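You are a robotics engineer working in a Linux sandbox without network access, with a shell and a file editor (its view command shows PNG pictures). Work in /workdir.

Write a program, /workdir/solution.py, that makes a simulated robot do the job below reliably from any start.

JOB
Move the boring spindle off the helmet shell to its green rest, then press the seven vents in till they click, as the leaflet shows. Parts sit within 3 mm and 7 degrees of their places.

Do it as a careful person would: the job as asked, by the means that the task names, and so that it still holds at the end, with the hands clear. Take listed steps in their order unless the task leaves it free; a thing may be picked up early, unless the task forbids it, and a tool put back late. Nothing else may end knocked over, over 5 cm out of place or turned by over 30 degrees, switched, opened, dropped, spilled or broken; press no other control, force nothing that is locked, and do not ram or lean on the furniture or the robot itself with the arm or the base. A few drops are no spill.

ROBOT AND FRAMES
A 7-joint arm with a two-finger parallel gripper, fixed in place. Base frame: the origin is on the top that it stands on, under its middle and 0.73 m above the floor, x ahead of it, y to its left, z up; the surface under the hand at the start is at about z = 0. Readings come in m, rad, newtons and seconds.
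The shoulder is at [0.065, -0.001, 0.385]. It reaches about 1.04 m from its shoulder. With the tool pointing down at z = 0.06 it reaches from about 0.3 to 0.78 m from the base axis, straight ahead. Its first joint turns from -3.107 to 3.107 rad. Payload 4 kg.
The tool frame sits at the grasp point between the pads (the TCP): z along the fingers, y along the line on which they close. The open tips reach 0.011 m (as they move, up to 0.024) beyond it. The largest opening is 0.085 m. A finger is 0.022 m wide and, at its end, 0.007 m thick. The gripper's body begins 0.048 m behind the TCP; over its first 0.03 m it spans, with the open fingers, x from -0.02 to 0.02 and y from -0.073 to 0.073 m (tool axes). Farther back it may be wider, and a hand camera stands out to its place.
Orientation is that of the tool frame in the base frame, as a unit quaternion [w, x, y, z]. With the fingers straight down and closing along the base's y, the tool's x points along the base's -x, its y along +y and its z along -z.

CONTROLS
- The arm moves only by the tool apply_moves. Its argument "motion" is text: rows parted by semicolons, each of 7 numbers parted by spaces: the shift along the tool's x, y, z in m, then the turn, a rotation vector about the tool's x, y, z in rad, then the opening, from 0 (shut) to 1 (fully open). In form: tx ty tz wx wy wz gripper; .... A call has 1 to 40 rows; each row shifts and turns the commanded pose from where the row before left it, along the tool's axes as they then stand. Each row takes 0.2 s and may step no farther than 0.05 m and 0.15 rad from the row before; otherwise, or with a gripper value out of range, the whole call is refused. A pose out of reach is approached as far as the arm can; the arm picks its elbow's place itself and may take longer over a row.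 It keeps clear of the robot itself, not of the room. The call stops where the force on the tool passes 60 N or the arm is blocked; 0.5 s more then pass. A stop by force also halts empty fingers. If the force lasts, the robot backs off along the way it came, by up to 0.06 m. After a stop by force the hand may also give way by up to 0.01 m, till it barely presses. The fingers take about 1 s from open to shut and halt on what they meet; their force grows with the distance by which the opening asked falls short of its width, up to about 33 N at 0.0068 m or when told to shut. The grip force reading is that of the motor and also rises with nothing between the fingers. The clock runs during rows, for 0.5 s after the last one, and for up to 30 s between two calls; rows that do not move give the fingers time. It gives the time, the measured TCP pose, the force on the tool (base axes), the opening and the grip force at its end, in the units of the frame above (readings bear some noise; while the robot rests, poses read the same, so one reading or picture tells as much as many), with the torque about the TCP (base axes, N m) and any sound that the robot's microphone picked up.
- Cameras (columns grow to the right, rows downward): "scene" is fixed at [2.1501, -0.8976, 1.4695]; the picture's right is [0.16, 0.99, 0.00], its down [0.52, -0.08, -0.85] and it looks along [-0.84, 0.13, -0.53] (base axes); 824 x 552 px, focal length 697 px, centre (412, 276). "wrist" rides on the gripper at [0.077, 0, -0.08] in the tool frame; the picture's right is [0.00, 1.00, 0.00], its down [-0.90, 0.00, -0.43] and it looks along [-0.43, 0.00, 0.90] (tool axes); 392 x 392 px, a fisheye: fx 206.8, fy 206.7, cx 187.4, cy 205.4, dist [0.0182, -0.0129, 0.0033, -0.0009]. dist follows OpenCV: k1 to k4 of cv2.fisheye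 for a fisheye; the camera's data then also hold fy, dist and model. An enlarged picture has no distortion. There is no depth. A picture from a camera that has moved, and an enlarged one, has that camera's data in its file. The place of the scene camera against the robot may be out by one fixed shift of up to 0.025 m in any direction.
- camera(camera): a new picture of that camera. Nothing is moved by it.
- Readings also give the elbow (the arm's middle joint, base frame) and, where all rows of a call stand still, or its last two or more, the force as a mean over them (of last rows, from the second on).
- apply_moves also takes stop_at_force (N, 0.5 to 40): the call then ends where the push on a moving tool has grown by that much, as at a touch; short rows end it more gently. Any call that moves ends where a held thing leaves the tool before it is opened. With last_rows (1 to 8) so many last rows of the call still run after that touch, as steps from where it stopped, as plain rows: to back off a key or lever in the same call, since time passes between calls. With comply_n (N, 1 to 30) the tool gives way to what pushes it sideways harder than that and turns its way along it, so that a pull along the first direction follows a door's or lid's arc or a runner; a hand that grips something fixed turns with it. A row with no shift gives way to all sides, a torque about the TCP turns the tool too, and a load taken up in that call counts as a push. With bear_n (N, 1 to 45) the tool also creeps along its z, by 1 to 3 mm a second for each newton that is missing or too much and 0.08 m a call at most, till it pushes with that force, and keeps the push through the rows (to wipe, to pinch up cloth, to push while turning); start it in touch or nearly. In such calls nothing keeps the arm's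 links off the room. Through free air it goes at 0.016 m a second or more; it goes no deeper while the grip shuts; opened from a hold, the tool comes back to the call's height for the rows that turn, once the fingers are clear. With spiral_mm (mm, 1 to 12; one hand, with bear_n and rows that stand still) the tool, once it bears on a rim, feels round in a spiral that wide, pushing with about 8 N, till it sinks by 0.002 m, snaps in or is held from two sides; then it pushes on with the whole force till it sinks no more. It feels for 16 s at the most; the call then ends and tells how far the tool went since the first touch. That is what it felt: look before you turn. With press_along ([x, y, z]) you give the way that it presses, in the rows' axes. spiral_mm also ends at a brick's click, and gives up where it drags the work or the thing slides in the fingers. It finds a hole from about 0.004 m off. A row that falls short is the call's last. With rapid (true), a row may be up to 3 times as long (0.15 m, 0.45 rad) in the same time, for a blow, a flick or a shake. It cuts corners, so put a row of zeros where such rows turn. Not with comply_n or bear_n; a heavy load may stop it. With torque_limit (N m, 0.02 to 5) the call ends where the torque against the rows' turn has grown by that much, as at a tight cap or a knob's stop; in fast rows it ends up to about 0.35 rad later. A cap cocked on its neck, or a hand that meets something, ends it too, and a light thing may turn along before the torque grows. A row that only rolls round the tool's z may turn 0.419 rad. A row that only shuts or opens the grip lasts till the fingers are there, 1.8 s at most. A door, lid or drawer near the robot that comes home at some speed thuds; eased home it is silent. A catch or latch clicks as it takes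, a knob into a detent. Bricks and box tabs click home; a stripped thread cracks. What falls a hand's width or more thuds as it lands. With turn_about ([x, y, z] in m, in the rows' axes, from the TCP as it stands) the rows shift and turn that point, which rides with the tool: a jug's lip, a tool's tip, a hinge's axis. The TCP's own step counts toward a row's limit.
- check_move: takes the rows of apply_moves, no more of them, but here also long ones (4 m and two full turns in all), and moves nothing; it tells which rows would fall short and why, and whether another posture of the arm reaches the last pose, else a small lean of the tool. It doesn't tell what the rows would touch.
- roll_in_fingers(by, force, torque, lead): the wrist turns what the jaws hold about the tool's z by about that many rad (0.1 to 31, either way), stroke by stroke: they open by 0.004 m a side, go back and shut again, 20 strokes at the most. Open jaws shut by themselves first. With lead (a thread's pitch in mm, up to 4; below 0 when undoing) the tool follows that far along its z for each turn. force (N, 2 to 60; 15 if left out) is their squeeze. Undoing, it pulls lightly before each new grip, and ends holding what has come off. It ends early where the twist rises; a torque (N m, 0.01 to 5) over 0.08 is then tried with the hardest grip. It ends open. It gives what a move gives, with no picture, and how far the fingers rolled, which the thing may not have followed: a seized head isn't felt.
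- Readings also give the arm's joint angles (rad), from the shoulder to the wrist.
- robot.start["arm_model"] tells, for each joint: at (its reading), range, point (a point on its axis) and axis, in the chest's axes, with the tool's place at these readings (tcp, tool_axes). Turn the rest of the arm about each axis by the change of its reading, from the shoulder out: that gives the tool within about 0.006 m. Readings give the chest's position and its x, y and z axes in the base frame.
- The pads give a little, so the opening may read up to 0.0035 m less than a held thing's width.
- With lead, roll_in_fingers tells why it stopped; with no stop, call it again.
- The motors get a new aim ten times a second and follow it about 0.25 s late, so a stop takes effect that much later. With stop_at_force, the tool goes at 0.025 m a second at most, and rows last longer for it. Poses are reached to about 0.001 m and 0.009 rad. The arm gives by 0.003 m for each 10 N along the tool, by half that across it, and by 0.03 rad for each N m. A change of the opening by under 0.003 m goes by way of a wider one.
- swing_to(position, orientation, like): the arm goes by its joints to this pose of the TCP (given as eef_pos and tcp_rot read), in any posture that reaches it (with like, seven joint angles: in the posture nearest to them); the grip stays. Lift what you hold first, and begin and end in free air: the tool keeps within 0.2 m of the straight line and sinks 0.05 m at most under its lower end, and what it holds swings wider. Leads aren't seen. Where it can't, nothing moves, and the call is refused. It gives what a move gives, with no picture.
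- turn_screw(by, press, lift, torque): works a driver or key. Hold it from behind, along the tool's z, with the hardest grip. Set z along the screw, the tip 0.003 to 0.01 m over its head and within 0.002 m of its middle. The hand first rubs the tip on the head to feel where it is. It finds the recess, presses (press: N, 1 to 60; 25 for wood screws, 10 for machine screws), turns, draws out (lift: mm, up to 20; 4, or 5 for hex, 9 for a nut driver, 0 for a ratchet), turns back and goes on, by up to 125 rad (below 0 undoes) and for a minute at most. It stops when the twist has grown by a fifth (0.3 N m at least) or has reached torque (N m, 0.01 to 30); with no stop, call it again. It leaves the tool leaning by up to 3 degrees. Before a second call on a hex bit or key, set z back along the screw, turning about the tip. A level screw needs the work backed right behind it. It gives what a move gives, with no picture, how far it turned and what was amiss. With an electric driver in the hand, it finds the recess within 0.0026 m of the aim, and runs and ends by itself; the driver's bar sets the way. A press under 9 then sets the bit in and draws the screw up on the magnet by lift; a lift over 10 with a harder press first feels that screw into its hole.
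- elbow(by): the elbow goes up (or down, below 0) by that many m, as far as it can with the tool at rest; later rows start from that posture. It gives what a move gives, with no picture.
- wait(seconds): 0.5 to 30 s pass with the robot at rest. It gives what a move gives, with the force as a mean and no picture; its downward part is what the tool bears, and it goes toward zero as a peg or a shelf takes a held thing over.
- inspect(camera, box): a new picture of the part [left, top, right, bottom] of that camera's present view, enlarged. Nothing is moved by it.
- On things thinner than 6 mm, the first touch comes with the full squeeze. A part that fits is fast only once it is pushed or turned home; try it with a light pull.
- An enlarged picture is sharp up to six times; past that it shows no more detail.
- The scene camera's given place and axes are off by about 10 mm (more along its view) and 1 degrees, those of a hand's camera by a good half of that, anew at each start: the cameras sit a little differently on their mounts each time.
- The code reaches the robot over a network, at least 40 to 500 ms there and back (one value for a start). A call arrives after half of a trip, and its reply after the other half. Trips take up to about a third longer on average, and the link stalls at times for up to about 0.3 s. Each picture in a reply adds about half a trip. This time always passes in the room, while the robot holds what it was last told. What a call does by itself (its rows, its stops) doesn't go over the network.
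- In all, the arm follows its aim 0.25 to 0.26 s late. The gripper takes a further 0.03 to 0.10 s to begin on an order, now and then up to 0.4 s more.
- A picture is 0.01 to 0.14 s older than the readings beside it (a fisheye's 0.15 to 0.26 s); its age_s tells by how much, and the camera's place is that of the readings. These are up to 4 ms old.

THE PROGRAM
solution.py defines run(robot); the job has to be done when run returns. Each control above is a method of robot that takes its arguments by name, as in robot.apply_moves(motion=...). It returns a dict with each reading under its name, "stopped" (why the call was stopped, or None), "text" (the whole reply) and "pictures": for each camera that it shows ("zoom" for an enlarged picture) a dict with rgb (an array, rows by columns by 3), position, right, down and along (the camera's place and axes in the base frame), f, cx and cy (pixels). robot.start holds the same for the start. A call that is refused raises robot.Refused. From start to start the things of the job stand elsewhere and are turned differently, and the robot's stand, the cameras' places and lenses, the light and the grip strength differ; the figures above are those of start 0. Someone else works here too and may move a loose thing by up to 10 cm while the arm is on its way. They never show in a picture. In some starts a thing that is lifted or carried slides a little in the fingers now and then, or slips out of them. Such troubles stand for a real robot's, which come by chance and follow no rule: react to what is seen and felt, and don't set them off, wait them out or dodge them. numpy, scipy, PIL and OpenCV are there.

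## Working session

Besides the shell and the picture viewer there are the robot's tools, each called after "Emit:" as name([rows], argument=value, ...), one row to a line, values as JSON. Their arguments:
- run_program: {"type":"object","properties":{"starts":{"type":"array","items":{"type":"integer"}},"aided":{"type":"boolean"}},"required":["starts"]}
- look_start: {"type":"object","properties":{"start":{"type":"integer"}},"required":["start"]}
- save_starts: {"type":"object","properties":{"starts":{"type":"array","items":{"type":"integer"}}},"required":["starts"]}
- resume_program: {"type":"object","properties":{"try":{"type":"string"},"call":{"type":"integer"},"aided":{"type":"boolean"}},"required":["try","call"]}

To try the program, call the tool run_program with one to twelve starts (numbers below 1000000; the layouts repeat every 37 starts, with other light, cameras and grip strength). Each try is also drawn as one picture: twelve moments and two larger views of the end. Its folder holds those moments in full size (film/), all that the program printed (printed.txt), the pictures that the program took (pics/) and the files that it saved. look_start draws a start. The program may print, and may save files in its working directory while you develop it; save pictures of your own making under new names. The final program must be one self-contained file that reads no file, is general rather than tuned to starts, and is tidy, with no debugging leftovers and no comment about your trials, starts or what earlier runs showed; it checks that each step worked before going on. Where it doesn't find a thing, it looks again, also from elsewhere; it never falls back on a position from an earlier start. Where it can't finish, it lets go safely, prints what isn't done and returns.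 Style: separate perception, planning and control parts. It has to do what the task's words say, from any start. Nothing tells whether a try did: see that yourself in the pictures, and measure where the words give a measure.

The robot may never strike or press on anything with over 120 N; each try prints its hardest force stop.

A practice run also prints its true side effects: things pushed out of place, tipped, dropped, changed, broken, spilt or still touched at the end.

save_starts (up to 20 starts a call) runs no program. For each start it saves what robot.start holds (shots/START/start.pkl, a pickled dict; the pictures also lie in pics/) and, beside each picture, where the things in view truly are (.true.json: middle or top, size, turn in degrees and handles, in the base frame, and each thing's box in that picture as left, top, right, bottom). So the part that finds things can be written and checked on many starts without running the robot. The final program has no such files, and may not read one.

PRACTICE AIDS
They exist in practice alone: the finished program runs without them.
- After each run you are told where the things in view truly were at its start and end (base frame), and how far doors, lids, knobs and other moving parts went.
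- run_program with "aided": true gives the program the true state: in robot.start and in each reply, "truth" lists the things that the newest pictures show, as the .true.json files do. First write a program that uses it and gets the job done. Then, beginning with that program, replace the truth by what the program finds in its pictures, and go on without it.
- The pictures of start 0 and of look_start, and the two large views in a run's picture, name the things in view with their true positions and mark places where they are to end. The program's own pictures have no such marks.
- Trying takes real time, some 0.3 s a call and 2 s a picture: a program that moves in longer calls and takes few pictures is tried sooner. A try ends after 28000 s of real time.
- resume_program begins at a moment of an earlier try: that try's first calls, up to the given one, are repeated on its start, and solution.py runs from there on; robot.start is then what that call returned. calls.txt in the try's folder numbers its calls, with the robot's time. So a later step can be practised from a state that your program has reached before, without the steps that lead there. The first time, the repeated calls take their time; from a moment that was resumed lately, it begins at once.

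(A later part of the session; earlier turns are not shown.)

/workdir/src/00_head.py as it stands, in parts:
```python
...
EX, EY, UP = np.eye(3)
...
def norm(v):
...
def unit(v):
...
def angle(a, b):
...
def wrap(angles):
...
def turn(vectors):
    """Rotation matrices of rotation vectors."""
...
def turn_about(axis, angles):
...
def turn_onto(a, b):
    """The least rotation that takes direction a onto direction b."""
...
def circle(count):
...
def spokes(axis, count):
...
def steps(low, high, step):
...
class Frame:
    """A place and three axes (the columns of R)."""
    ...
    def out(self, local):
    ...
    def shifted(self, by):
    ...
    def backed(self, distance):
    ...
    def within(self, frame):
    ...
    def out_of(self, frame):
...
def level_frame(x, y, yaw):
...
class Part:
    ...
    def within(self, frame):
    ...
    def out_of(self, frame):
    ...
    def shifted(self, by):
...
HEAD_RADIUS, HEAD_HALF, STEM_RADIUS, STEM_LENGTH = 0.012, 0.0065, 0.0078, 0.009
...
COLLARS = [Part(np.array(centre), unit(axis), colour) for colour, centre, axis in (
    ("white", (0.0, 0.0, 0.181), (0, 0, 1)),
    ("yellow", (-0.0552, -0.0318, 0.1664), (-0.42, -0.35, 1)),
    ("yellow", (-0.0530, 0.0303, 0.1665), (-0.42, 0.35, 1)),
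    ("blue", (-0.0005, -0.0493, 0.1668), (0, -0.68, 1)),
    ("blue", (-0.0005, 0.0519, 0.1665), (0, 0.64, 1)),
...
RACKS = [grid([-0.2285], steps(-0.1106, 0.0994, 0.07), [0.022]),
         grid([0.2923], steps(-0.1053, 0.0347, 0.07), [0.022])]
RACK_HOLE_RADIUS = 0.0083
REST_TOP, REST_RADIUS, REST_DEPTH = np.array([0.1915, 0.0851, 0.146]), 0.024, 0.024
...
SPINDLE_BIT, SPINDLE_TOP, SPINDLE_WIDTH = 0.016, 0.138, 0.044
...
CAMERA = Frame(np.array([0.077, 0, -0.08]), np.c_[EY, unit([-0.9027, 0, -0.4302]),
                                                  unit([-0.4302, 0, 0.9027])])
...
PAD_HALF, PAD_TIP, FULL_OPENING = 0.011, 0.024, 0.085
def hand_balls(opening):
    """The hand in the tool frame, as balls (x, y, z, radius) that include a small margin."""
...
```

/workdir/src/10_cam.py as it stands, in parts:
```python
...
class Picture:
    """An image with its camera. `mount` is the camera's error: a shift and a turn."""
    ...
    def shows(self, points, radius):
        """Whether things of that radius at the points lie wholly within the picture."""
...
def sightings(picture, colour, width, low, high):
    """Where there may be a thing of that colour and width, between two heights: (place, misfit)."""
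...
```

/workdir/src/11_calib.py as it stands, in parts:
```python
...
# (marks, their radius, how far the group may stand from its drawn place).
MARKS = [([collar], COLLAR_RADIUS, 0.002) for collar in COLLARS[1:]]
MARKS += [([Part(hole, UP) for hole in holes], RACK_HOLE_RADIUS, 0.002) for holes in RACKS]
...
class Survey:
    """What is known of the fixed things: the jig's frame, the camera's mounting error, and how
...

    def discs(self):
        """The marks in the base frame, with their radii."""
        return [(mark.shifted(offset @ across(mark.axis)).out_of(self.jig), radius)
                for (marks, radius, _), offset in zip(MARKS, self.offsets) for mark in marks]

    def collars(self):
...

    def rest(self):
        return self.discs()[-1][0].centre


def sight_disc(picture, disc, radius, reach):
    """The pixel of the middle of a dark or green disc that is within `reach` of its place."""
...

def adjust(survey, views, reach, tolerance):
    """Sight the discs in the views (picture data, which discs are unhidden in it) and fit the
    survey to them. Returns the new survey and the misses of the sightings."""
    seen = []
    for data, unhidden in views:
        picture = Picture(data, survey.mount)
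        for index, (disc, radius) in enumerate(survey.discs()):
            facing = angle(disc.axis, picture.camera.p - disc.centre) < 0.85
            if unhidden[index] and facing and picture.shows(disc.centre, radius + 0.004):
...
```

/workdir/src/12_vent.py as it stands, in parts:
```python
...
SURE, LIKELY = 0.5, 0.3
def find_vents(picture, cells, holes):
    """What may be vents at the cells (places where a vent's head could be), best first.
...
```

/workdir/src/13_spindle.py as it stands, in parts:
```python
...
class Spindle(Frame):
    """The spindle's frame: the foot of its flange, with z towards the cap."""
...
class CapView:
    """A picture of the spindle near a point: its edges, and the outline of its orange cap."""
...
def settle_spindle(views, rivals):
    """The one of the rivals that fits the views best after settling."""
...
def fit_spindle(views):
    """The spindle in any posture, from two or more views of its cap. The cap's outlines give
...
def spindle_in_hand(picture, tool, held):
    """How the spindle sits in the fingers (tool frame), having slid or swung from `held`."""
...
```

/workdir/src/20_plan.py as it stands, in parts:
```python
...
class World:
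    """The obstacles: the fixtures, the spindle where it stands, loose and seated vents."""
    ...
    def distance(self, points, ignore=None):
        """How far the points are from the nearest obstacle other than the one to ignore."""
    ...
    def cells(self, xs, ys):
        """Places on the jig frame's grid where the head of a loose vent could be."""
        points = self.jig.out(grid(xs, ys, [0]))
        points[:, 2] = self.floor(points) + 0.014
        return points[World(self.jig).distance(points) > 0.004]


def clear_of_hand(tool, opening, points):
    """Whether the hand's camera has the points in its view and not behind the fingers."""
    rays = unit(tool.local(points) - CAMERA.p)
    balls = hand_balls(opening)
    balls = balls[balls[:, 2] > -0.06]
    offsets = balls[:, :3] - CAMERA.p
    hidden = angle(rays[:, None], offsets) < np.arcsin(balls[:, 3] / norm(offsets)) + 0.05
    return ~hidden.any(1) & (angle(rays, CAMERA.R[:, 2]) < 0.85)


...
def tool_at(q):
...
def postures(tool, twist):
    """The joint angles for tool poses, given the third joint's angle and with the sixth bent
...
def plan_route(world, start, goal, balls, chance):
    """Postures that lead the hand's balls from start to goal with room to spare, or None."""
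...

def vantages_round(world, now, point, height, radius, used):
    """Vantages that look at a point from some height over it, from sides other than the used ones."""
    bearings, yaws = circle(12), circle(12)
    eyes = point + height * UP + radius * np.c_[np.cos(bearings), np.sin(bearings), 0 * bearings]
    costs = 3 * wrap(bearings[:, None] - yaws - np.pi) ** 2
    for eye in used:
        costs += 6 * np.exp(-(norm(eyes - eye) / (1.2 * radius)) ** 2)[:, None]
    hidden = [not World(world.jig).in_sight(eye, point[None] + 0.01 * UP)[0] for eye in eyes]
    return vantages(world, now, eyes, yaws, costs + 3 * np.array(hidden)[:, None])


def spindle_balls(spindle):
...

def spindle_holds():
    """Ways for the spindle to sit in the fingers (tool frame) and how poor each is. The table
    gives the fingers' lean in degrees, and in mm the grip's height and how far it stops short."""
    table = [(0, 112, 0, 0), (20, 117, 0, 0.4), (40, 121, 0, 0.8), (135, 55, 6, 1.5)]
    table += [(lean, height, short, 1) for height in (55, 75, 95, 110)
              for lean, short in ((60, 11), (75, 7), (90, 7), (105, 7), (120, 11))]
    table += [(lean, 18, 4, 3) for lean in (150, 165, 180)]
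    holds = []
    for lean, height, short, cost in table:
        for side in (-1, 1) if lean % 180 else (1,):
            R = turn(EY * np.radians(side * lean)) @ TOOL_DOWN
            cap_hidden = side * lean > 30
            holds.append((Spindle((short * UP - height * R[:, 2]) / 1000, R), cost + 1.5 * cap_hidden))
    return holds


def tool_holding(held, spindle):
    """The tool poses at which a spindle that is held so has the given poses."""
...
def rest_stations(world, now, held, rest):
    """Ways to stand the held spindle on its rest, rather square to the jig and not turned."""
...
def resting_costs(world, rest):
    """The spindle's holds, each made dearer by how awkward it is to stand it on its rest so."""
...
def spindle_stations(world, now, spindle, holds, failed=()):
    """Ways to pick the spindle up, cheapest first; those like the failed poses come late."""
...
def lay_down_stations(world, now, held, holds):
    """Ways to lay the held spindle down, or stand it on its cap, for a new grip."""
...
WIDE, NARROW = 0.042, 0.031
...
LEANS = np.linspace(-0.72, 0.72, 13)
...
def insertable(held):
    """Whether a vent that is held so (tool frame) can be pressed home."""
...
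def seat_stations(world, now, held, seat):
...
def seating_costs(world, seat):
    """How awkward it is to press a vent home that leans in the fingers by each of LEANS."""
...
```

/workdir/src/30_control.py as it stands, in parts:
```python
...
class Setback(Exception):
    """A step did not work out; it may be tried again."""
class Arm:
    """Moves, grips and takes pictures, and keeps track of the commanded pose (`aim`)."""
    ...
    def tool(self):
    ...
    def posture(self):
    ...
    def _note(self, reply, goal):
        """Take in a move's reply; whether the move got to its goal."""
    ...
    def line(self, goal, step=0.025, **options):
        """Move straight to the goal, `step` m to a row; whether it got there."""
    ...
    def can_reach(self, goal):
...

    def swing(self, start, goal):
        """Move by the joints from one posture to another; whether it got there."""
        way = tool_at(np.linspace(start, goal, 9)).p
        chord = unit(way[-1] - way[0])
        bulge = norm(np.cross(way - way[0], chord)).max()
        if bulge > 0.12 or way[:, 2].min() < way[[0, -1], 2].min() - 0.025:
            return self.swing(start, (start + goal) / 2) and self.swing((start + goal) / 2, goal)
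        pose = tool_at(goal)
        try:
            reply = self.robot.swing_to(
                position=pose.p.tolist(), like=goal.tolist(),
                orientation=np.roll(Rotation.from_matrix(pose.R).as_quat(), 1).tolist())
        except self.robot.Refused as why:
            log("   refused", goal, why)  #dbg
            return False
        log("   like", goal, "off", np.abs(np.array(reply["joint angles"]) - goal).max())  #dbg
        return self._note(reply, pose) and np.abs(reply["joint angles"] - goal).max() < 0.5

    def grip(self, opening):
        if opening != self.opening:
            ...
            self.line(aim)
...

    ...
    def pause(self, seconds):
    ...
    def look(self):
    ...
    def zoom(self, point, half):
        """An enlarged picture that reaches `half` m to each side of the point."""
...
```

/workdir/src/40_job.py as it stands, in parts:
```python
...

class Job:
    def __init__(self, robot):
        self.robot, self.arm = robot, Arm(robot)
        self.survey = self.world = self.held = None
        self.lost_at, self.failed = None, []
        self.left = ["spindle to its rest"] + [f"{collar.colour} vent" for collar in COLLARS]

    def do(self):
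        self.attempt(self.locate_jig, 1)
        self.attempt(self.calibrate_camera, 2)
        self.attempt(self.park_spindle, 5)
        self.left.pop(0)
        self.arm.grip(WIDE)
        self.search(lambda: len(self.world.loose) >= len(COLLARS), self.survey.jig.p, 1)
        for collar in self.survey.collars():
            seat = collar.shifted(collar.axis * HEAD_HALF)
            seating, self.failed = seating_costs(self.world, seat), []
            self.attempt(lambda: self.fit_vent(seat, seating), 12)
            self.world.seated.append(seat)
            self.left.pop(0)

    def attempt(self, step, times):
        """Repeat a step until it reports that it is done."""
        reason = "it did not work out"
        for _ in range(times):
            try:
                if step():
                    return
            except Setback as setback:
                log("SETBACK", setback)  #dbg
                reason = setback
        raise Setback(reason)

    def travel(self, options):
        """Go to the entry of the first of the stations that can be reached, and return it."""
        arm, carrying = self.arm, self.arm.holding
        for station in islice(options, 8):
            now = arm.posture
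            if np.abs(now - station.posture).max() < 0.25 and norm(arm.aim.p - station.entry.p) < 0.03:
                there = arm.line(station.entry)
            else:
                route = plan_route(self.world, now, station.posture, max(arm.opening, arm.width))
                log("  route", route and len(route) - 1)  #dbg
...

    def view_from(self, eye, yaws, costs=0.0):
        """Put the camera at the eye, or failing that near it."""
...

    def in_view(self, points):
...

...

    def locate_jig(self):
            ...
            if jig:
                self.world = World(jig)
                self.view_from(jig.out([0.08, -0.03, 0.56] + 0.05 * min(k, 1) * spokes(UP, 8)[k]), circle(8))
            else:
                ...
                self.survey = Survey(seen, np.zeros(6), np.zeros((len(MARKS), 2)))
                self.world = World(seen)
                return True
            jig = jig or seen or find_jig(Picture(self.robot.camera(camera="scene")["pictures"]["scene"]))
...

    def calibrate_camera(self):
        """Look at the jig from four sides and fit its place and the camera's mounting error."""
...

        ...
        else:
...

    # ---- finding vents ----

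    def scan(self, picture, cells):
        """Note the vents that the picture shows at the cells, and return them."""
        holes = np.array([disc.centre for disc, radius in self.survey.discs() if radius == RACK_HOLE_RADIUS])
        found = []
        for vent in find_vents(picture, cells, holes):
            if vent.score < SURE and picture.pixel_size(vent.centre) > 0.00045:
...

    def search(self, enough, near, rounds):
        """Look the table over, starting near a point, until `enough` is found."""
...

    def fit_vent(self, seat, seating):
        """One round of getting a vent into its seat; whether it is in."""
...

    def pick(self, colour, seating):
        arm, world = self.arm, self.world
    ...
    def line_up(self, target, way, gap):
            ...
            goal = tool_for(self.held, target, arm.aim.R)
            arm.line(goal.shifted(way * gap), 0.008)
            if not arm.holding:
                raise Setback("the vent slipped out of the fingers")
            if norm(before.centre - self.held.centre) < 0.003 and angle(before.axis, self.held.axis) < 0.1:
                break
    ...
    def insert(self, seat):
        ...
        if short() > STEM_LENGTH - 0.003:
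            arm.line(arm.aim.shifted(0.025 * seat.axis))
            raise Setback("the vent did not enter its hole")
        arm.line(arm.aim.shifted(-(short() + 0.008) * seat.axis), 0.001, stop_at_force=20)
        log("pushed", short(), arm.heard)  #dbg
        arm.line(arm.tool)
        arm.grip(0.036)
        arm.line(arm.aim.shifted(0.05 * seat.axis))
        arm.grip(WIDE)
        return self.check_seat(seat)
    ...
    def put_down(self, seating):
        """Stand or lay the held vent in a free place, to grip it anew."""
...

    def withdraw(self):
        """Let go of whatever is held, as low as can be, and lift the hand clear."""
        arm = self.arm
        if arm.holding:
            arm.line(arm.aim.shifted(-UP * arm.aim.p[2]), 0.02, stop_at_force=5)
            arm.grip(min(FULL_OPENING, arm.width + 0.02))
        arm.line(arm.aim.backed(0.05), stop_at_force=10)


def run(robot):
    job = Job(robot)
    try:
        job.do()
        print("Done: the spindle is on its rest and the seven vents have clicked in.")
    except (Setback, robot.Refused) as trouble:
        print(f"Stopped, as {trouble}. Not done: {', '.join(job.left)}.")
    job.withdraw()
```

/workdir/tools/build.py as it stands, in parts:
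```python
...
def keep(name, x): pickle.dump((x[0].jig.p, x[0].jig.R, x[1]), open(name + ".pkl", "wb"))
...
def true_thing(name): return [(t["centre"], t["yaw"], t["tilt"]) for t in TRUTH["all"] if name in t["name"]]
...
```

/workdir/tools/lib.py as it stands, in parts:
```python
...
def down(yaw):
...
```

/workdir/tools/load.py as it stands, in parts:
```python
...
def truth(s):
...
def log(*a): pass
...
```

```bash
cd /workdir && python - <<'E'
p='src/20_plan.py'; s=open(p).read()
s=s.replace("return points[World(self.jig).distance(points) > 0.004]","return points[World(self.jig, self.spindle).distance(points) > 0.004]")
s=s.replace('''def spindle_holds():''','''def way_out(world, balls):
    """The shift, upright if that scrapes nothing, that takes the balls well clear of the world."""
    ways = unit(UP + np.r_[[(0, 0, 0)], 0.4 * spokes(UP, 8), spokes(UP, 8)])
    shifts = ways[:, None] * steps(0, 0.3, 0.01)[:, None]
    gaps = (world.distance(shifts[:, :, None] + balls[:, :3]) - balls[:, 3])
    scraping = np.maximum(np.minimum(gaps[:, :1], 0) - gaps, 0).max((1, 2))
    best = np.argmin(scraping + 0.012 * angle(ways, UP))
    return shifts[best, np.argmax(gaps[best].min(1) > 0.014)]


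def spindle_holds():''')
open(p,'w').write(s)

p='src/11_calib.py'; s=open(p).read()
old=s[s.index("def adjust("):]
new='''def adjust(survey, views, reach, tolerance, before, spread):
    """Sight the discs in the views (picture data, which discs are unhidden in it) and fit the
    survey to them, within about `spread` of the one before. Returns it and the sightings' misses."""
    seen = []
    for data, unhidden in views:
        picture = Picture(data, survey.mount)
        for index, (disc, radius) in enumerate(survey.discs()):
            facing = angle(disc.axis, picture.camera.p - disc.centre) < 0.85
            if unhidden[index] and facing and picture.shows(disc.centre, radius + 0.004):
                pixel = sight_disc(picture, disc, radius, reach)
                if pixel is not None:
                    seen.append((index, picture.given.p, picture.given.R,
                                 picture.rays(pixel) @ picture.camera.R))
    if len(seen) < 2:
        return survey, np.full(1, np.inf)
    index, eyes, axes, rays = (np.array(column) for column in zip(*seen))

    def misses(x):
        guess = Survey.from_numbers(x)
        points = np.array([disc.centre for disc, _ in guess.discs()])[index]
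        ahead = np.einsum("ni,nij->nj", points - eyes, axes) - guess.mount[:3]
        return np.cross(ahead @ turn(guess.mount[3:]), rays)

    def strain(x):
        return np.r_[misses(x).ravel() / tolerance, 0.3 * wrap(x - before.numbers()) / spread]

    fit = least_squares(strain, survey.numbers(), loss="cauchy", x_scale=0.01)
    return Survey.from_numbers(fit.x), norm(misses(fit.x))


# How far a survey's numbers may be out: at first, and when only the jig may have been nudged.
UNKNOWN = np.r_[[1] * 3, [0.008] * 3, [0.015] * 3, np.repeat([play for _, _, play in MARKS], 2)]
NUDGED = np.r_[0.02, 0.02, 0.03, UNKNOWN[3:] / 300]


def calibrate(before, views, spread):
    survey = before
    for reach, tolerance in ((0.024, 0.004), (0.010, 0.0015), (0.004, 0.0005), (0.003, 0.0004)):
        survey, misses = adjust(survey, views, reach, tolerance, before, spread)
    return survey, misses
'''
s=s.replace(old,new)
s=s.replace('''    def discs(self):''','''    def numbers(self):
        yaw = np.arctan2(self.jig.R[1, 0], self.jig.R[0, 0])
        return np.r_[self.jig.p[:2], yaw, self.mount, self.offsets.ravel()]

    @staticmethod
    def from_numbers(x):
        return Survey(level_frame(*x[:3]), x[3:9], x[9:].reshape(-1, 2))

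    def discs(self):''')
s=s.replace("COLLAR_RADIUS, 0.002) for collar","COLLAR_RADIUS, 0.0007) for collar")
open(p,'w').write(s)

p='src/30_control.py'; s=open(p).read()
old=s[s.index("    def swing(self"):s.index("    def grip(self")]
new='''    def swing(self, start, goal):
        """Move by the joints from one posture to another; whether it got there."""
        way = tool_at(np.linspace(start, goal, 9))
        bulge = norm(np.cross(way.p - way.p[0], unit(way.p[-1] - way.p[0]))).max()
        if bulge > 0.12 or way.p[:, 2].min() < way.p[[0, -1], 2].min() - 0.025:
            return self.swing(start, (start + goal) / 2) and self.swing((start + goal) / 2, goal)
        poses = [Frame(p, R) for p, R in zip(way.p[1:], way.R[1:])]
        try:
            reply = self.robot.swing_to(
                position=poses[-1].p.tolist(), like=goal.tolist(),
                orientation=np.roll(Rotation.from_matrix(poses[-1].R).as_quat(), 1).tolist())
        except self.robot.Refused:
            log("   refused", goal)  #dbg
            return all(self.can_reach(pose) and self.line(pose, stop_at_force=10) for pose in poses)
        log("   like", goal, "off", np.abs(np.array(reply["joint angles"]) - goal).max())  #dbg
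        return self._note(reply, poses[-1]) and np.abs(reply["joint angles"] - goal).max() < 0.5

'''
s=s.replace(old,new)
open(p,'w').write(s)

p='src/40_job.py'; s=open(p).read()
old=s[s.index("class Job:"):s.index("    def view_from(")]
new='''class Job:
    def __init__(self, robot):
        self.robot, self.arm = robot, Arm(robot)
        self.survey = self.world = self.rack_holes = None
        self.held = self.lost_at = None
        self.failed, self.unsettled = [], False
        self.chance = np.random.default_rng(0)
        self.left = ["spindle to its rest"] + [f"{collar.colour} vent" for collar in COLLARS]

    def do(self):
        self.attempt(self.locate_jig, 2)
        self.attempt(self.calibrate_camera, 3)
        self.attempt(self.park_spindle, 10)
        self.left.pop(0)
        self.attempt(self.note_vents, 3)
        for number in range(len(COLLARS)):
            seating, self.failed = seating_costs(self.world, self.survey.seat(number)), []
            self.attempt(lambda: self.fit_vent(number, seating), 14)
            self.world.seated.append(self.survey.seat(number))
            self.left.pop(0)

    def attempt(self, step, times):
        """Repeat a step until it reports that it is done."""
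        reason = "it did not work out"
        for _ in range(times):
            try:
                if step():
                    return
            except Setback as setback:
                log("SETBACK", setback)  #dbg
                reason = setback
                if self.held and not self.arm.holding:
                    self.note_loss()
        raise Setback(reason)

    def note_loss(self):
        """What was held has fallen: get the hand out of its way and let it come to rest."""
        arm = self.arm
        if isinstance(self.held, Spindle):
            self.world.spindle, self.unsettled = self.held.out_of(arm.tool), True
        self.held, self.lost_at = None, arm.tool.p * [1, 1, 0]
        arm.line(arm.aim.shifted(0.05 * UP))
        arm.grip(WIDE)
        arm.pause(2)

    def check_grip(self):
        if not self.arm.holding:
            raise Setback("what was held slipped out of the fingers")

    def balls(self):
        """The hand and its load, in the tool frame."""
        load = spindle_balls(self.held) if isinstance(self.held, Spindle) else [(0, 0, PAD_TIP, 0.018)]
        return np.r_[hand_balls(max(self.arm.opening, self.arm.width)), load]

    def travel(self, options):
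        """Go to the entry of the first of the stations that can be reached, and return it."""
        arm = self.arm
        for station in islice(options, 8):
            now, before = arm.posture, arm.reply
            if np.abs(now - station.posture).max() < 0.25 and norm(arm.aim.p - station.entry.p) < 0.03:
                there = arm.line(station.entry)
            else:
                route = plan_route(self.world, now, station.posture, self.balls(), self.chance)
                log("  route", route and len(route) - 1)  #dbg
                there = route and all(arm.swing(a, b) for a, b in zip(route, route[1:]))
            if self.held:
                self.check_grip()
            if arm.reply is not before and arm.reply["stopped"]:
                raise Setback("the arm was stopped on its way")
            if there and (np.allclose(station.pose.p, station.entry.p) or arm.can_reach(station.pose)):
                return station
        raise Setback("there was no free way to go")

'''
s=s.replace(old,new)
s=s.replace('''                self.world = World(jig)
''','''                self.world = world_at_first(jig)
''').replace('''                self.world = World(seen)
''','''                self.world = world_at_first(seen)
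''')
old=s[s.index("    def calibrate_camera("):s.index("    # ---- finding vents")]
new='''    def view_marks(self, eyes, usable):
        """Pictures of the usable marks from the eyes (jig frame), with the hand turned anew each time."""
        arm, views, used = self.arm, [], []
        marks = np.array([disc.centre for disc, _ in self.survey.discs()])
        groups = np.split(np.arange(len(marks)), np.cumsum([len(COLLARS) - 1, len(RACKS[0])]))
        for eye in eyes:
            yaws = circle(16)
            self.view_from(self.survey.jig.out(eye), yaws,
                           sum(4 * np.exp(-wrap(yaws - yaw) ** 2 / 0.8) for yaw in used))
            used.append(np.arctan2(-arm.aim.R[1, 0], -arm.aim.R[0, 0]))
            eye, unhidden = arm.tool.out(CAMERA.p), usable & self.in_view(marks + 0.012 * UP)
            for group in groups:
                rays = unit(marks[group[unhidden[group]]] - eye)
                if len(rays):
                    half = angle(rays, rays.mean(0)).max() * 0.35 + 0.04
                    views.append((arm.zoom(eye + unit(rays.mean(0)) * 0.35, half).data, unhidden))
        return views

    def calibrate_camera(self):
        """Look at the jig from four sides and fit its place and the camera's mounting error."""
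        self.arm.grip(FULL_OPENING)
        views = self.view_marks([(0.2, -0.06, 0.48), (0.02, -0.13, 0.48), (-0.17, -0.02, 0.48),
                                 (0.07, 0.1, 0.48)], True)
        keep("calib", (self.survey, views))  #dbg
        survey, misses = calibrate(self.survey, views, UNKNOWN)
        log("calibrated", survey.jig.p, np.degrees(np.arctan2(survey.jig.R[1, 0], survey.jig.R[0, 0])), survey.mount, survey.offsets.ravel(), len(misses), np.median(misses), np.mean(misses < 0.001))  #dbg
        log("collars", np.array([c.within(survey.jig).centre for c in survey.collars()[1:]]).ravel() * 1000, "truth", true_thing("spindle"))  #dbg
        if np.sum(misses < 0.001) < 14 or np.median(misses) > 0.001:
            self.locate_jig()
            raise Setback("the camera could not be calibrated on the jig")
        self.survey, self.world, self.arm.mount = survey, world_at_first(survey.jig), survey.mount
        self.rack_holes = np.array([disc.centre for disc, radius in survey.discs()
                                    if radius == RACK_HOLE_RADIUS])
        return True

    def resurvey(self):
        """Sight the open collars and the rest anew, in case the jig has been nudged."""
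        usable = np.array([radius != RACK_HOLE_RADIUS for _, radius in self.survey.discs()])
        usable[:max(0, len(self.world.seated) - 1)] = False
        views = self.view_marks([(0.13, -0.08, 0.46), (0.1, 0.03, 0.48)], usable)
        survey, misses = calibrate(self.survey, views, NUDGED)
        log("resurvey", (survey.numbers() - self.survey.numbers())[:3] * 1000, misses * 1000)  #dbg
        if np.median(misses) < 0.002:
            self.survey = survey

    # ---- the spindle ----

    def park_spindle(self):
        """One round of getting the spindle onto its rest; whether it stands there."""
        arm, world = self.arm, self.world
        if not self.held:
            world.spindle = self.find_spindle()
            if self.unsettled:
                self.resurvey()
                self.note_vents()
                self.unsettled = False
            if stands_on(world.spindle, self.survey.rest(), 0.003):
                return True
            self.pick_spindle()
        self.lift_spindle()
        options = rest_stations(world, arm.posture, self.held, self.survey.rest())
        if options:
            self.travel(options)
            self.seat_spindle()
        else:
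            self.lay_spindle_down()
        return False

    def find_spindle(self):
        """Look from several sides, first where it was last, till the spindle's pose is sure."""
        arm, cap, eyes, views = self.arm, self.world.spindle.cap, [], []

        def caps(picture):
            return [place for place, misfit in sorted(sightings(picture, "orange", 0.041, 0.02, 0.33),
                                                      key=lambda pair: pair[1]) if misfit < 0.4]

        for _ in range(8):
            height = max(0.2, 0.44 - cap[2])
            self.travel(vantages_round(self.world, arm.posture, cap, height, eyes[-3:]))
            eyes.append(arm.tool.out(CAMERA.p))
            seen = caps(arm.look())
            if not seen:
                seen = caps(Picture(self.robot.camera(camera="scene")["pictures"]["scene"]))
                cap = seen[0] if seen else self.survey.jig.out(self.chance.uniform(-0.2, 0.2, 3) * [1, 1, 0])
                continue
            cap = seen[0]
            view = CapView(arm.zoom(cap, 0.15), cap)
            views += [view] * view.shows_cap
            for count in range(min(len(views), 3), 1, -1):
                spindle = fit_spindle(views[-count:])
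                log("spindle", round(spindle.score, 2), spindle.out(0.061 * UP), np.degrees(angle(spindle.R[:, 2], UP)), spindle.R[:, 2], true_thing("spindle"))  #dbg
                if spindle.score > SURE:
                    return spindle
        raise Setback("the spindle was not found")

    def pick_spindle(self):
        arm, world, spindle = self.arm, self.world, self.world.spindle
        holds = resting_costs(world, self.survey.rest())
        station = self.travel(spindle_stations(world, arm.posture, spindle, holds, self.failed))
        arm.grip(station.opening)
        seen = settle_spindle([CapView(arm.zoom(spindle.centre, 0.09), spindle.centre)], [spindle])
        log("pick spindle", station.cost, spindle.within(station.pose).p, spindle.within(station.pose).R[:, 2], station.opening, "check", seen.score, seen.cap - spindle.cap)  #dbg
        if seen.score < LIKELY or norm(seen.cap - spindle.cap) > 0.006:
            raise Setback("the spindle has been moved")
        if arm.line(station.pose, stop_at_force=6):
            arm.grip(0)
        if not (arm.holding and 0.034 < arm.width < 0.049):
            self.failed.append(station.pose)
            arm.grip(station.opening)
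            arm.line(station.entry)
            raise Setback("the grip on the spindle failed")
        self.held, world.spindle = spindle.within(station.pose), None

    def look_at_held_spindle(self):
        """Measure how the spindle sits in the fingers, and return where it is."""
        arm = self.arm
        self.check_grip()
        picture = arm.zoom(arm.tool.out(self.held.out(0.09 * UP)), 0.08)
        self.check_grip()
        seen = spindle_in_hand(picture, arm.tool, self.held)
        log("spindle in hand", round(seen.score, 2), seen.p * 1000, np.degrees(np.arcsin(seen.R[:2, 2])), "centre", seen.out_of(arm.tool).out(0.061 * UP), np.degrees(angle(seen.out_of(arm.tool).R[:, 2], UP)), true_thing("spindle"), arm.reply["ft_torque"])  #dbg
        if seen.score > LIKELY:
            self.held = seen
        return self.held.out_of(arm.tool)

    def lift_spindle(self):
        """Lift the spindle till a picture shows that it hangs clear of everything."""
        arm = self.arm

        def shift():
            balls = self.balls()
            return way_out(self.world, np.c_[arm.tool.out(balls[:, :3]), balls[:, 3]])

        for _ in range(4):
            if shift().any():
                arm.line(arm.aim.shifted(shift() + 0.008 * UP), 0.008, stop_at_force=16)
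            self.look_at_held_spindle()
            if not shift().any():
                return
        self.release_spindle()
        self.failed.append(arm.aim)
        raise Setback("the spindle could not be lifted clear")

    def seat_spindle(self):
        """Lower the bit into the rest's hole, and let go once the flange is seen to be down."""
        arm, rest = self.arm, self.survey.rest()
        spindle = self.look_at_held_spindle()
        for offset in np.r_[[(0, 0, 0)], 0.002 * spokes(UP, 5)]:
            for _ in range(4):
                upright = Frame(rest + offset, turn_onto(spindle.R[:, 2], UP) @ spindle.R)
                goal, before = tool_holding(self.held, upright), self.held
                if not arm.line(goal.shifted(UP * (SPINDLE_BIT + 0.01)), 0.01):
                    raise Setback("the spindle could not be brought over its rest")
                spindle = self.look_at_held_spindle()
                if norm(self.held.p - before.p) < 0.0015:
                    break
            arm.line(goal.shifted(-0.012 * UP), 0.002, stop_at_force=7)
            if stands_on(self.look_at_held_spindle(), rest, 0.0045):
                return self.release_spindle()
            arm.line(arm.aim.shifted(UP * (SPINDLE_BIT + 0.01)), 0.005)
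            spindle = self.look_at_held_spindle()
        raise Setback("the spindle did not enter its rest")

    def lay_spindle_down(self):
        arm = self.arm
        holds = resting_costs(self.world, self.survey.rest())
        station = self.travel(lay_down_stations(self.world, arm.posture, self.held, holds))
        arm.line(station.pose.shifted(-0.025 * UP), 0.003, stop_at_force=8)
        self.check_grip()
        self.release_spindle()

    def release_spindle(self):
        arm = self.arm
        self.world.spindle, self.held = self.held.out_of(arm.tool), None
        arm.grip(0.062)
        arm.line(arm.aim.backed(0.07), 0.012)

'''
s=s.replace(old,new)
s=s.replace('''        holes = np.array([disc.centre for disc, radius in self.survey.discs() if radius == RACK_HOLE_RADIUS])
''','').replace("find_vents(picture, cells, holes)","find_vents(picture, cells, self.rack_holes)")
s=s.replace('''    def search(self, enough, near, rounds):''','''    def note_vents(self):
        self.arm.grip(WIDE)
        self.search(lambda: len(self.world.loose) >= len(COLLARS), self.survey.jig.p, 1)
        return True

    def search(self, enough, near, rounds):''')
old=s[s.index("    def fit_vent(self"):s.index("    def pick(self")]
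s=s.replace(old,'''    def fit_vent(self, number, seating):
        """One round of getting a vent into its seat; whether it is in."""
        if self.unsettled:
            self.resurvey()
            self.unsettled = False
        seat = self.survey.seat(number)
        if not self.held:
            self.pick(seat.colour, seating)
        if insertable(self.held) and seat_stations(self.world, None, self.held, seat):
            return self.insert(seat)
        self.put_down(seating)
        return False

''')
s=s.replace('''            arm.line(goal.shifted(way * gap), 0.008)
            if not arm.holding:
                raise Setback("the vent slipped out of the fingers")
''','''            arm.line(goal.shifted(way * gap), 0.008)
            self.check_grip()
''')
s=s.replace('''        arm.line(station.entry)
        if not arm.holding:
            raise Setback("the grip on the vent failed")''','''        arm.line(station.entry)
        if not arm.holding:
            raise Setback("the grip on the vent failed")''')
s=s.replace('''            arm.line(arm.aim.shifted(0.025 * seat.axis))
            raise Setback("the vent did not enter its hole")''','''            arm.line(arm.aim.shifted(0.025 * seat.axis))
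            self.unsettled = True
            raise Setback("the vent did not enter its hole")''')
s=s.replace('''        arm.line(arm.tool)
        arm.grip(0.036)
''','''        arm.line(arm.tool)
        arm.grip(0.036)
        self.held = None
''')
s=s.replace('''        arm.grip(WIDE)
        self.world.loose.append(target)
''','''        arm.grip(WIDE)
        self.held = None
        self.world.loose.append(target)
''')
old=s[s.index("    def withdraw("):]
s=s.replace(old,'''    def withdraw(self):
        """Put whatever is held down in a free place, and lift the hand clear."""
        def let_go():
            if isinstance(self.held, Spindle):
                self.lift_spindle()
                self.lay_spindle_down()
            elif self.held:
                self.put_down(np.zeros(len(LEANS)))
            return not self.held

        self.attempt(let_go, 3)
        self.arm.line(self.arm.aim.shifted(0.06 * UP), stop_at_force=10)


def run(robot):
    job = Job(robot)
    try:
        job.do()
        print("Done: the spindle is on its rest and the seven vents have clicked in.")
    except (Setback, robot.Refused) as trouble:
        print(f"Stopped, as {trouble}. Not done: {', '.join(job.left)}.")
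    try:
        job.withdraw()
    except (Setback, robot.Refused) as trouble:
        print(f"The hand is not clear, as {trouble}.")
''')
open(p,'w').write(s)

p='src/11_calib.py'; s=open(p).read()
s=s.replace('''    def rest(self):''','''    def seat(self, number):
        """Where the vent of that number is to sit."""
        collar = self.collars()[number]
        return collar.shifted(collar.axis * HEAD_HALF)

    def rest(self):''')
open(p,'w').write(s)
p='src/20_plan.py'; s=open(p).read()
s=s.replace('''def clear_of_hand(''','''def world_at_first(jig):
    return World(jig, Spindle(jig.out(COLLARS[0].centre), jig.R))


def stands_on(spindle, place, tolerance):
    return norm(spindle.p - place) < tolerance and angle(spindle.R[:, 2], UP) < 20 * tolerance


def clear_of_hand(''')
s=s.replace("def vantages_round(world, now, point, height, radius, used):","def vantages_round(world, now, point, height, used):")
s=s.replace('''    bearings, yaws = circle(12), circle(12)
    eyes = point + height * UP + radius * np.c_[np.cos(bearings), np.sin(bearings), 0 * bearings]
    costs = 3 * wrap(bearings[:, None] - yaws - np.pi) ** 2
''','''    yaws, radius = circle(12), 0.3 * height + 0.07
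    eyes = point + height * UP - radius * turn_about(UP, yaws) @ EX
    costs = 3 * wrap(yaws[:, None] - yaws) ** 2
''')
open(p,'w').write(s)
E
cat > /tmp/t4.py <<'E'
exec(open('tools/load.py').read())
for s in range(37):
    J,V=truth(s); w=world_at_first(J); rest=J.out(REST_TOP); t=time.time()
    q=vantages_round(w,None,w.spindle.cap,0.2,[])[0].posture
    holds=resting_costs(w,rest); ok=sum(c<15 for _,c in holds)
    st=spindle_stations(w,q,w.spindle,holds)[0]; held=w.spindle.within(st.pose); sp=w.spindle; w.spindle=None
    balls=np.r_[hand_balls(0.044),spindle_balls(held)]
    sh=way_out(w,np.c_[st.pose.out(balls[:,:3]),balls[:,3]])
    q1=postures(st.pose.shifted(sh+0.008*UP),st.posture[2])[0]
    rs=rest_stations(w,q1,held,rest)[0]
    r=plan_route(w,q1,rs.posture,balls,np.random.default_rng(0))
    print(s,ok,len(holds),'cost %.1f'%st.cost,held.R[:,2].round(2),sh,'rest %.1f'%rs.cost,'turn %.0f'%np.degrees(angle(rs.pose.R[:,0],st.pose.R[:,0])),r and len(r)-1,'side',np.round([c for h,c in holds if abs(abs(h.R[0,2])-1)<0.01 and abs(abs(h.p[0])-0.075)<0.001],1),'%.1fs'%(time.time()-t))
E
python /tmp/t4.py
```

```text
Traceback (most recent call last):
  File "/tmp/t4.py", line 4, in <module>
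    q=vantages_round(w,None,w.spindle.cap,0.2,[])[0].posture
      ~~~~~~~~~~~~~~^^^^^^^^^^^^^^^^^^^^^^^^^^^^^
  File "/workdir/src/20_plan.py", line 271, in vantages_round
    return vantages(world, now, eyes, yaws, costs + 3 * np.array(hidden)[:, None])
  File "/workdir/src/20_plan.py", line 260, in vantages
    return stations(world, now, poses, costs, margin=0.025)
  File "/workdir/src/20_plan.py", line 232, in stations
    (inner, inner_room), (outer, outer_room) = (
    ^^^^^^^^^^^^^^^^^^^^^^^^^^^^^^^^^^^^^^^^
  File "/workdir/src/20_plan.py", line 233, in <genexpr>
    postures(tools.shifted(t * backs[keep, None]), TWISTS) for t in (0, 1))
    ~~~~~~~~^^^^^^^^^^^^^^^^^^^^^^^^^^^^^^^^^^^^^^^^^^^^^^
  File "/workdir/src/20_plan.py", line 119, in postures
    return q, np.min([room, bend - 0.2, q[..., 5] - 0.2, 4 * (out - 0.08)], 0)
              ~~~~~~^^^^^^^^^^^^^^^^^^^^^^^^^^^^^^^^^^^^^^^^^^^^^^^^^^^^^^^^^^
ValueError: setting an array element with a sequence. The requested array has an inhomogeneous shape after 2 dimensions. The detected shape was (4, 144) + inhomogeneous part.
```

```bash
cd /workdir && sed -i 's/np.min(\[room, bend - 0.2, q\[..., 5\] - 0.2, 4 \* (out - 0.08)\], 0)/np.min([room, q[..., 3] - 0.2, q[..., 5] - 0.2, 4 * (out - 0.08)], 0)/' src/20_plan.py && python /tmp/t4.py
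```

```text
0 40 52 cost 0.2 [ 0.  0. -1.] [0.   0.   0.04] rest 0.3 turn 0 1 side [1.7 3.2] 1.2s
1 40 52 cost 0.2 [ 0.  0. -1.] [0.   0.   0.04] rest 0.4 turn 0 1 side [1.6 3.2] 1.1s
2 40 52 cost 0.1 [ 0.  0. -1.] [0.   0.   0.04] rest 0.4 turn 0 1 side [1.5 3.2] 1.4s
3 40 52 cost 0.2 [ 0.  0. -1.] [0.   0.   0.04] rest 0.3 turn 0 1 side [1.7 3.2] 1.1s
4 40 52 cost 0.1 [ 0.  0. -1.] [0.   0.   0.04] rest 0.4 turn 0 1 side [1.5 3.2] 1.1s
5 40 52 cost 0.1 [ 0.  0. -1.] [0.   0.   0.04] rest 0.3 turn 0 1 side [1.8 3.2] 1.1s
6 40 52 cost 0.1 [ 0.  0. -1.] [0.   0.   0.04] rest 0.3 turn 0 1 side [1.8 3.2] 1.1s
7 40 52 cost 0.1 [ 0.  0. -1.] [0.   0.   0.04] rest 0.4 turn 0 1 side [1.5 3.2] 1.1s
8 40 52 cost 0.1 [ 0.  0. -1.] [0.   0.   0.04] rest 0.3 turn 0 1 side [1.8 3.2] 1.2s
9 40 52 cost 0.1 [ 0.  0. -1.] [0.   0.   0.04] rest 0.3 turn 0 1 side [1.8 3.2] 1.1s
10 40 52 cost 0.2 [ 0.  0. -1.] [0.   0.   0.04] rest 0.4 turn 0 1 side [1.6 3.2] 1.2s
11 40 52 cost 0.2 [ 0.  0. -1.] [0.   0.   0.04] rest 0.4 turn 0 1 side [1.6 3.2] 1.1s
12 40 52 cost 0.3 [ 0.  0. -1.] [0.   0.   0.04] rest 0.4 turn 0 1 side [1.6 3.2] 1.1s
13 40 52 cost 0.3 [ 0.  0. -1.] [0.   0.   0.04] rest 0.4 turn 0 1 side [1.6 3.2] 1.3s
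14 40 52 cost 0.1 [ 0.  0. -1.] [0.   0.   0.04] rest 0.3 turn 0 1 side [1.8 3. ] 1.6s
15 40 52 cost 0.1 [ 0.  0. -1.] [0.   0.   0.04] rest 0.3 turn 0 1 side [1.8 3.2] 1.1s
16 40 52 cost 0.1 [ 0.  0. -1.] [0.   0.   0.04] rest 0.4 turn 0 1 side [1.5 3.2] 1.9s
17 40 52 cost 0.1 [ 0.  0. -1.] [0.   0.   0.04] rest 0.3 turn 0 1 side [1.8 3.2] 1.1s
18 40 52 cost 0.2 [ 0.  0. -1.] [0.   0.   0.04] rest 0.4 turn 0 1 side [1.6 3.2] 1.0s
19 39 52 cost 1.2 [-0.34  0.   -0.94] [0.   0.   0.03] rest 0.4 turn 0 1 side [1.7 3.2] 1.0s
20 40 52 cost 0.2 [ 0.  0. -1.] [0.   0.   0.04] rest 0.3 turn 0 1 side [1.7 3.2] 1.0s
21 40 52 cost 0.3 [ 0.  0. -1.] [0.   0.   0.04] rest 0.6 turn 0 1 side [1.5 3.2] 1.1s
22 40 52 cost 0.3 [ 0.  0. -1.] [0.   0.   0.04] rest 0.6 turn 0 1 side [1.5 3.2] 1.1s
23 40 52 cost 0.2 [ 0.  0. -1.] [0.   0.   0.04] rest 0.3 turn 0 1 side [1.8 3.2] 1.1s
24 40 52 cost 0.1 [ 0.  0. -1.] [0.   0.   0.04] rest 0.3 turn 0 1 side [1.8 3.2] 1.1s
25 40 52 cost 0.2 [ 0.  0. -1.] [0.   0.   0.04] rest 0.4 turn 0 1 side [1.6 3.2] 1.1s
26 40 52 cost 0.3 [ 0.  0. -1.] [0.   0.   0.04] rest 0.4 turn 0 1 side [1.6 3.2] 1.1s
27 40 52 cost 0.1 [ 0.  0. -1.] [0.   0.   0.04] rest 0.3 turn 0 1 side [1.8 3.2] 1.1s
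28 40 52 cost 0.2 [ 0.  0. -1.] [0.   0.   0.04] rest 0.3 turn 0 1 side [1.7 3.2] 1.1s
29 40 52 cost 0.1 [ 0.  0. -1.] [0.   0.   0.04] rest 0.4 turn 0 1 side [1.5 3.2] 1.1s
30 40 52 cost 0.1 [ 0.  0. -1.] [0.   0.   0.04] rest 0.4 turn 0 1 side [1.5 3.2] 1.1s
31 40 52 cost 0.2 [ 0.  0. -1.] [0.   0.   0.04] rest 0.3 turn 0 1 side [1.6 3.1] 1.9s
32 40 52 cost 0.2 [ 0.  0. -1.] [0.   0.   0.04] rest 0.4 turn 0 1 side [1.6 3.2] 1.9s
33 40 52 cost 0.1 [ 0.  0. -1.] [0.   0.   0.04] rest 0.4 turn 0 1 side [1.5 3.2] 1.6s
34 40 52 cost 0.2 [ 0.  0. -1.] [0.   0.   0.04] rest 0.4 turn 0 1 side [1.6 3.2] 1.4s
35 40 52 cost 0.2 [ 0.  0. -1.] [0.   0.   0.04] rest 0.4 turn 0 1 side [1.6 3.2] 1.4s
36 40 52 cost 0.2 [ 0.  0. -1.] [0.   0.   0.04] rest 0.3 turn 0 1 side [1.8 3.2] 1.3s
```

```bash
cd /workdir && python tools/build.py && python -c "import ast;ast.parse(open('solution.py').read())"
```

```text
2008 lines
```

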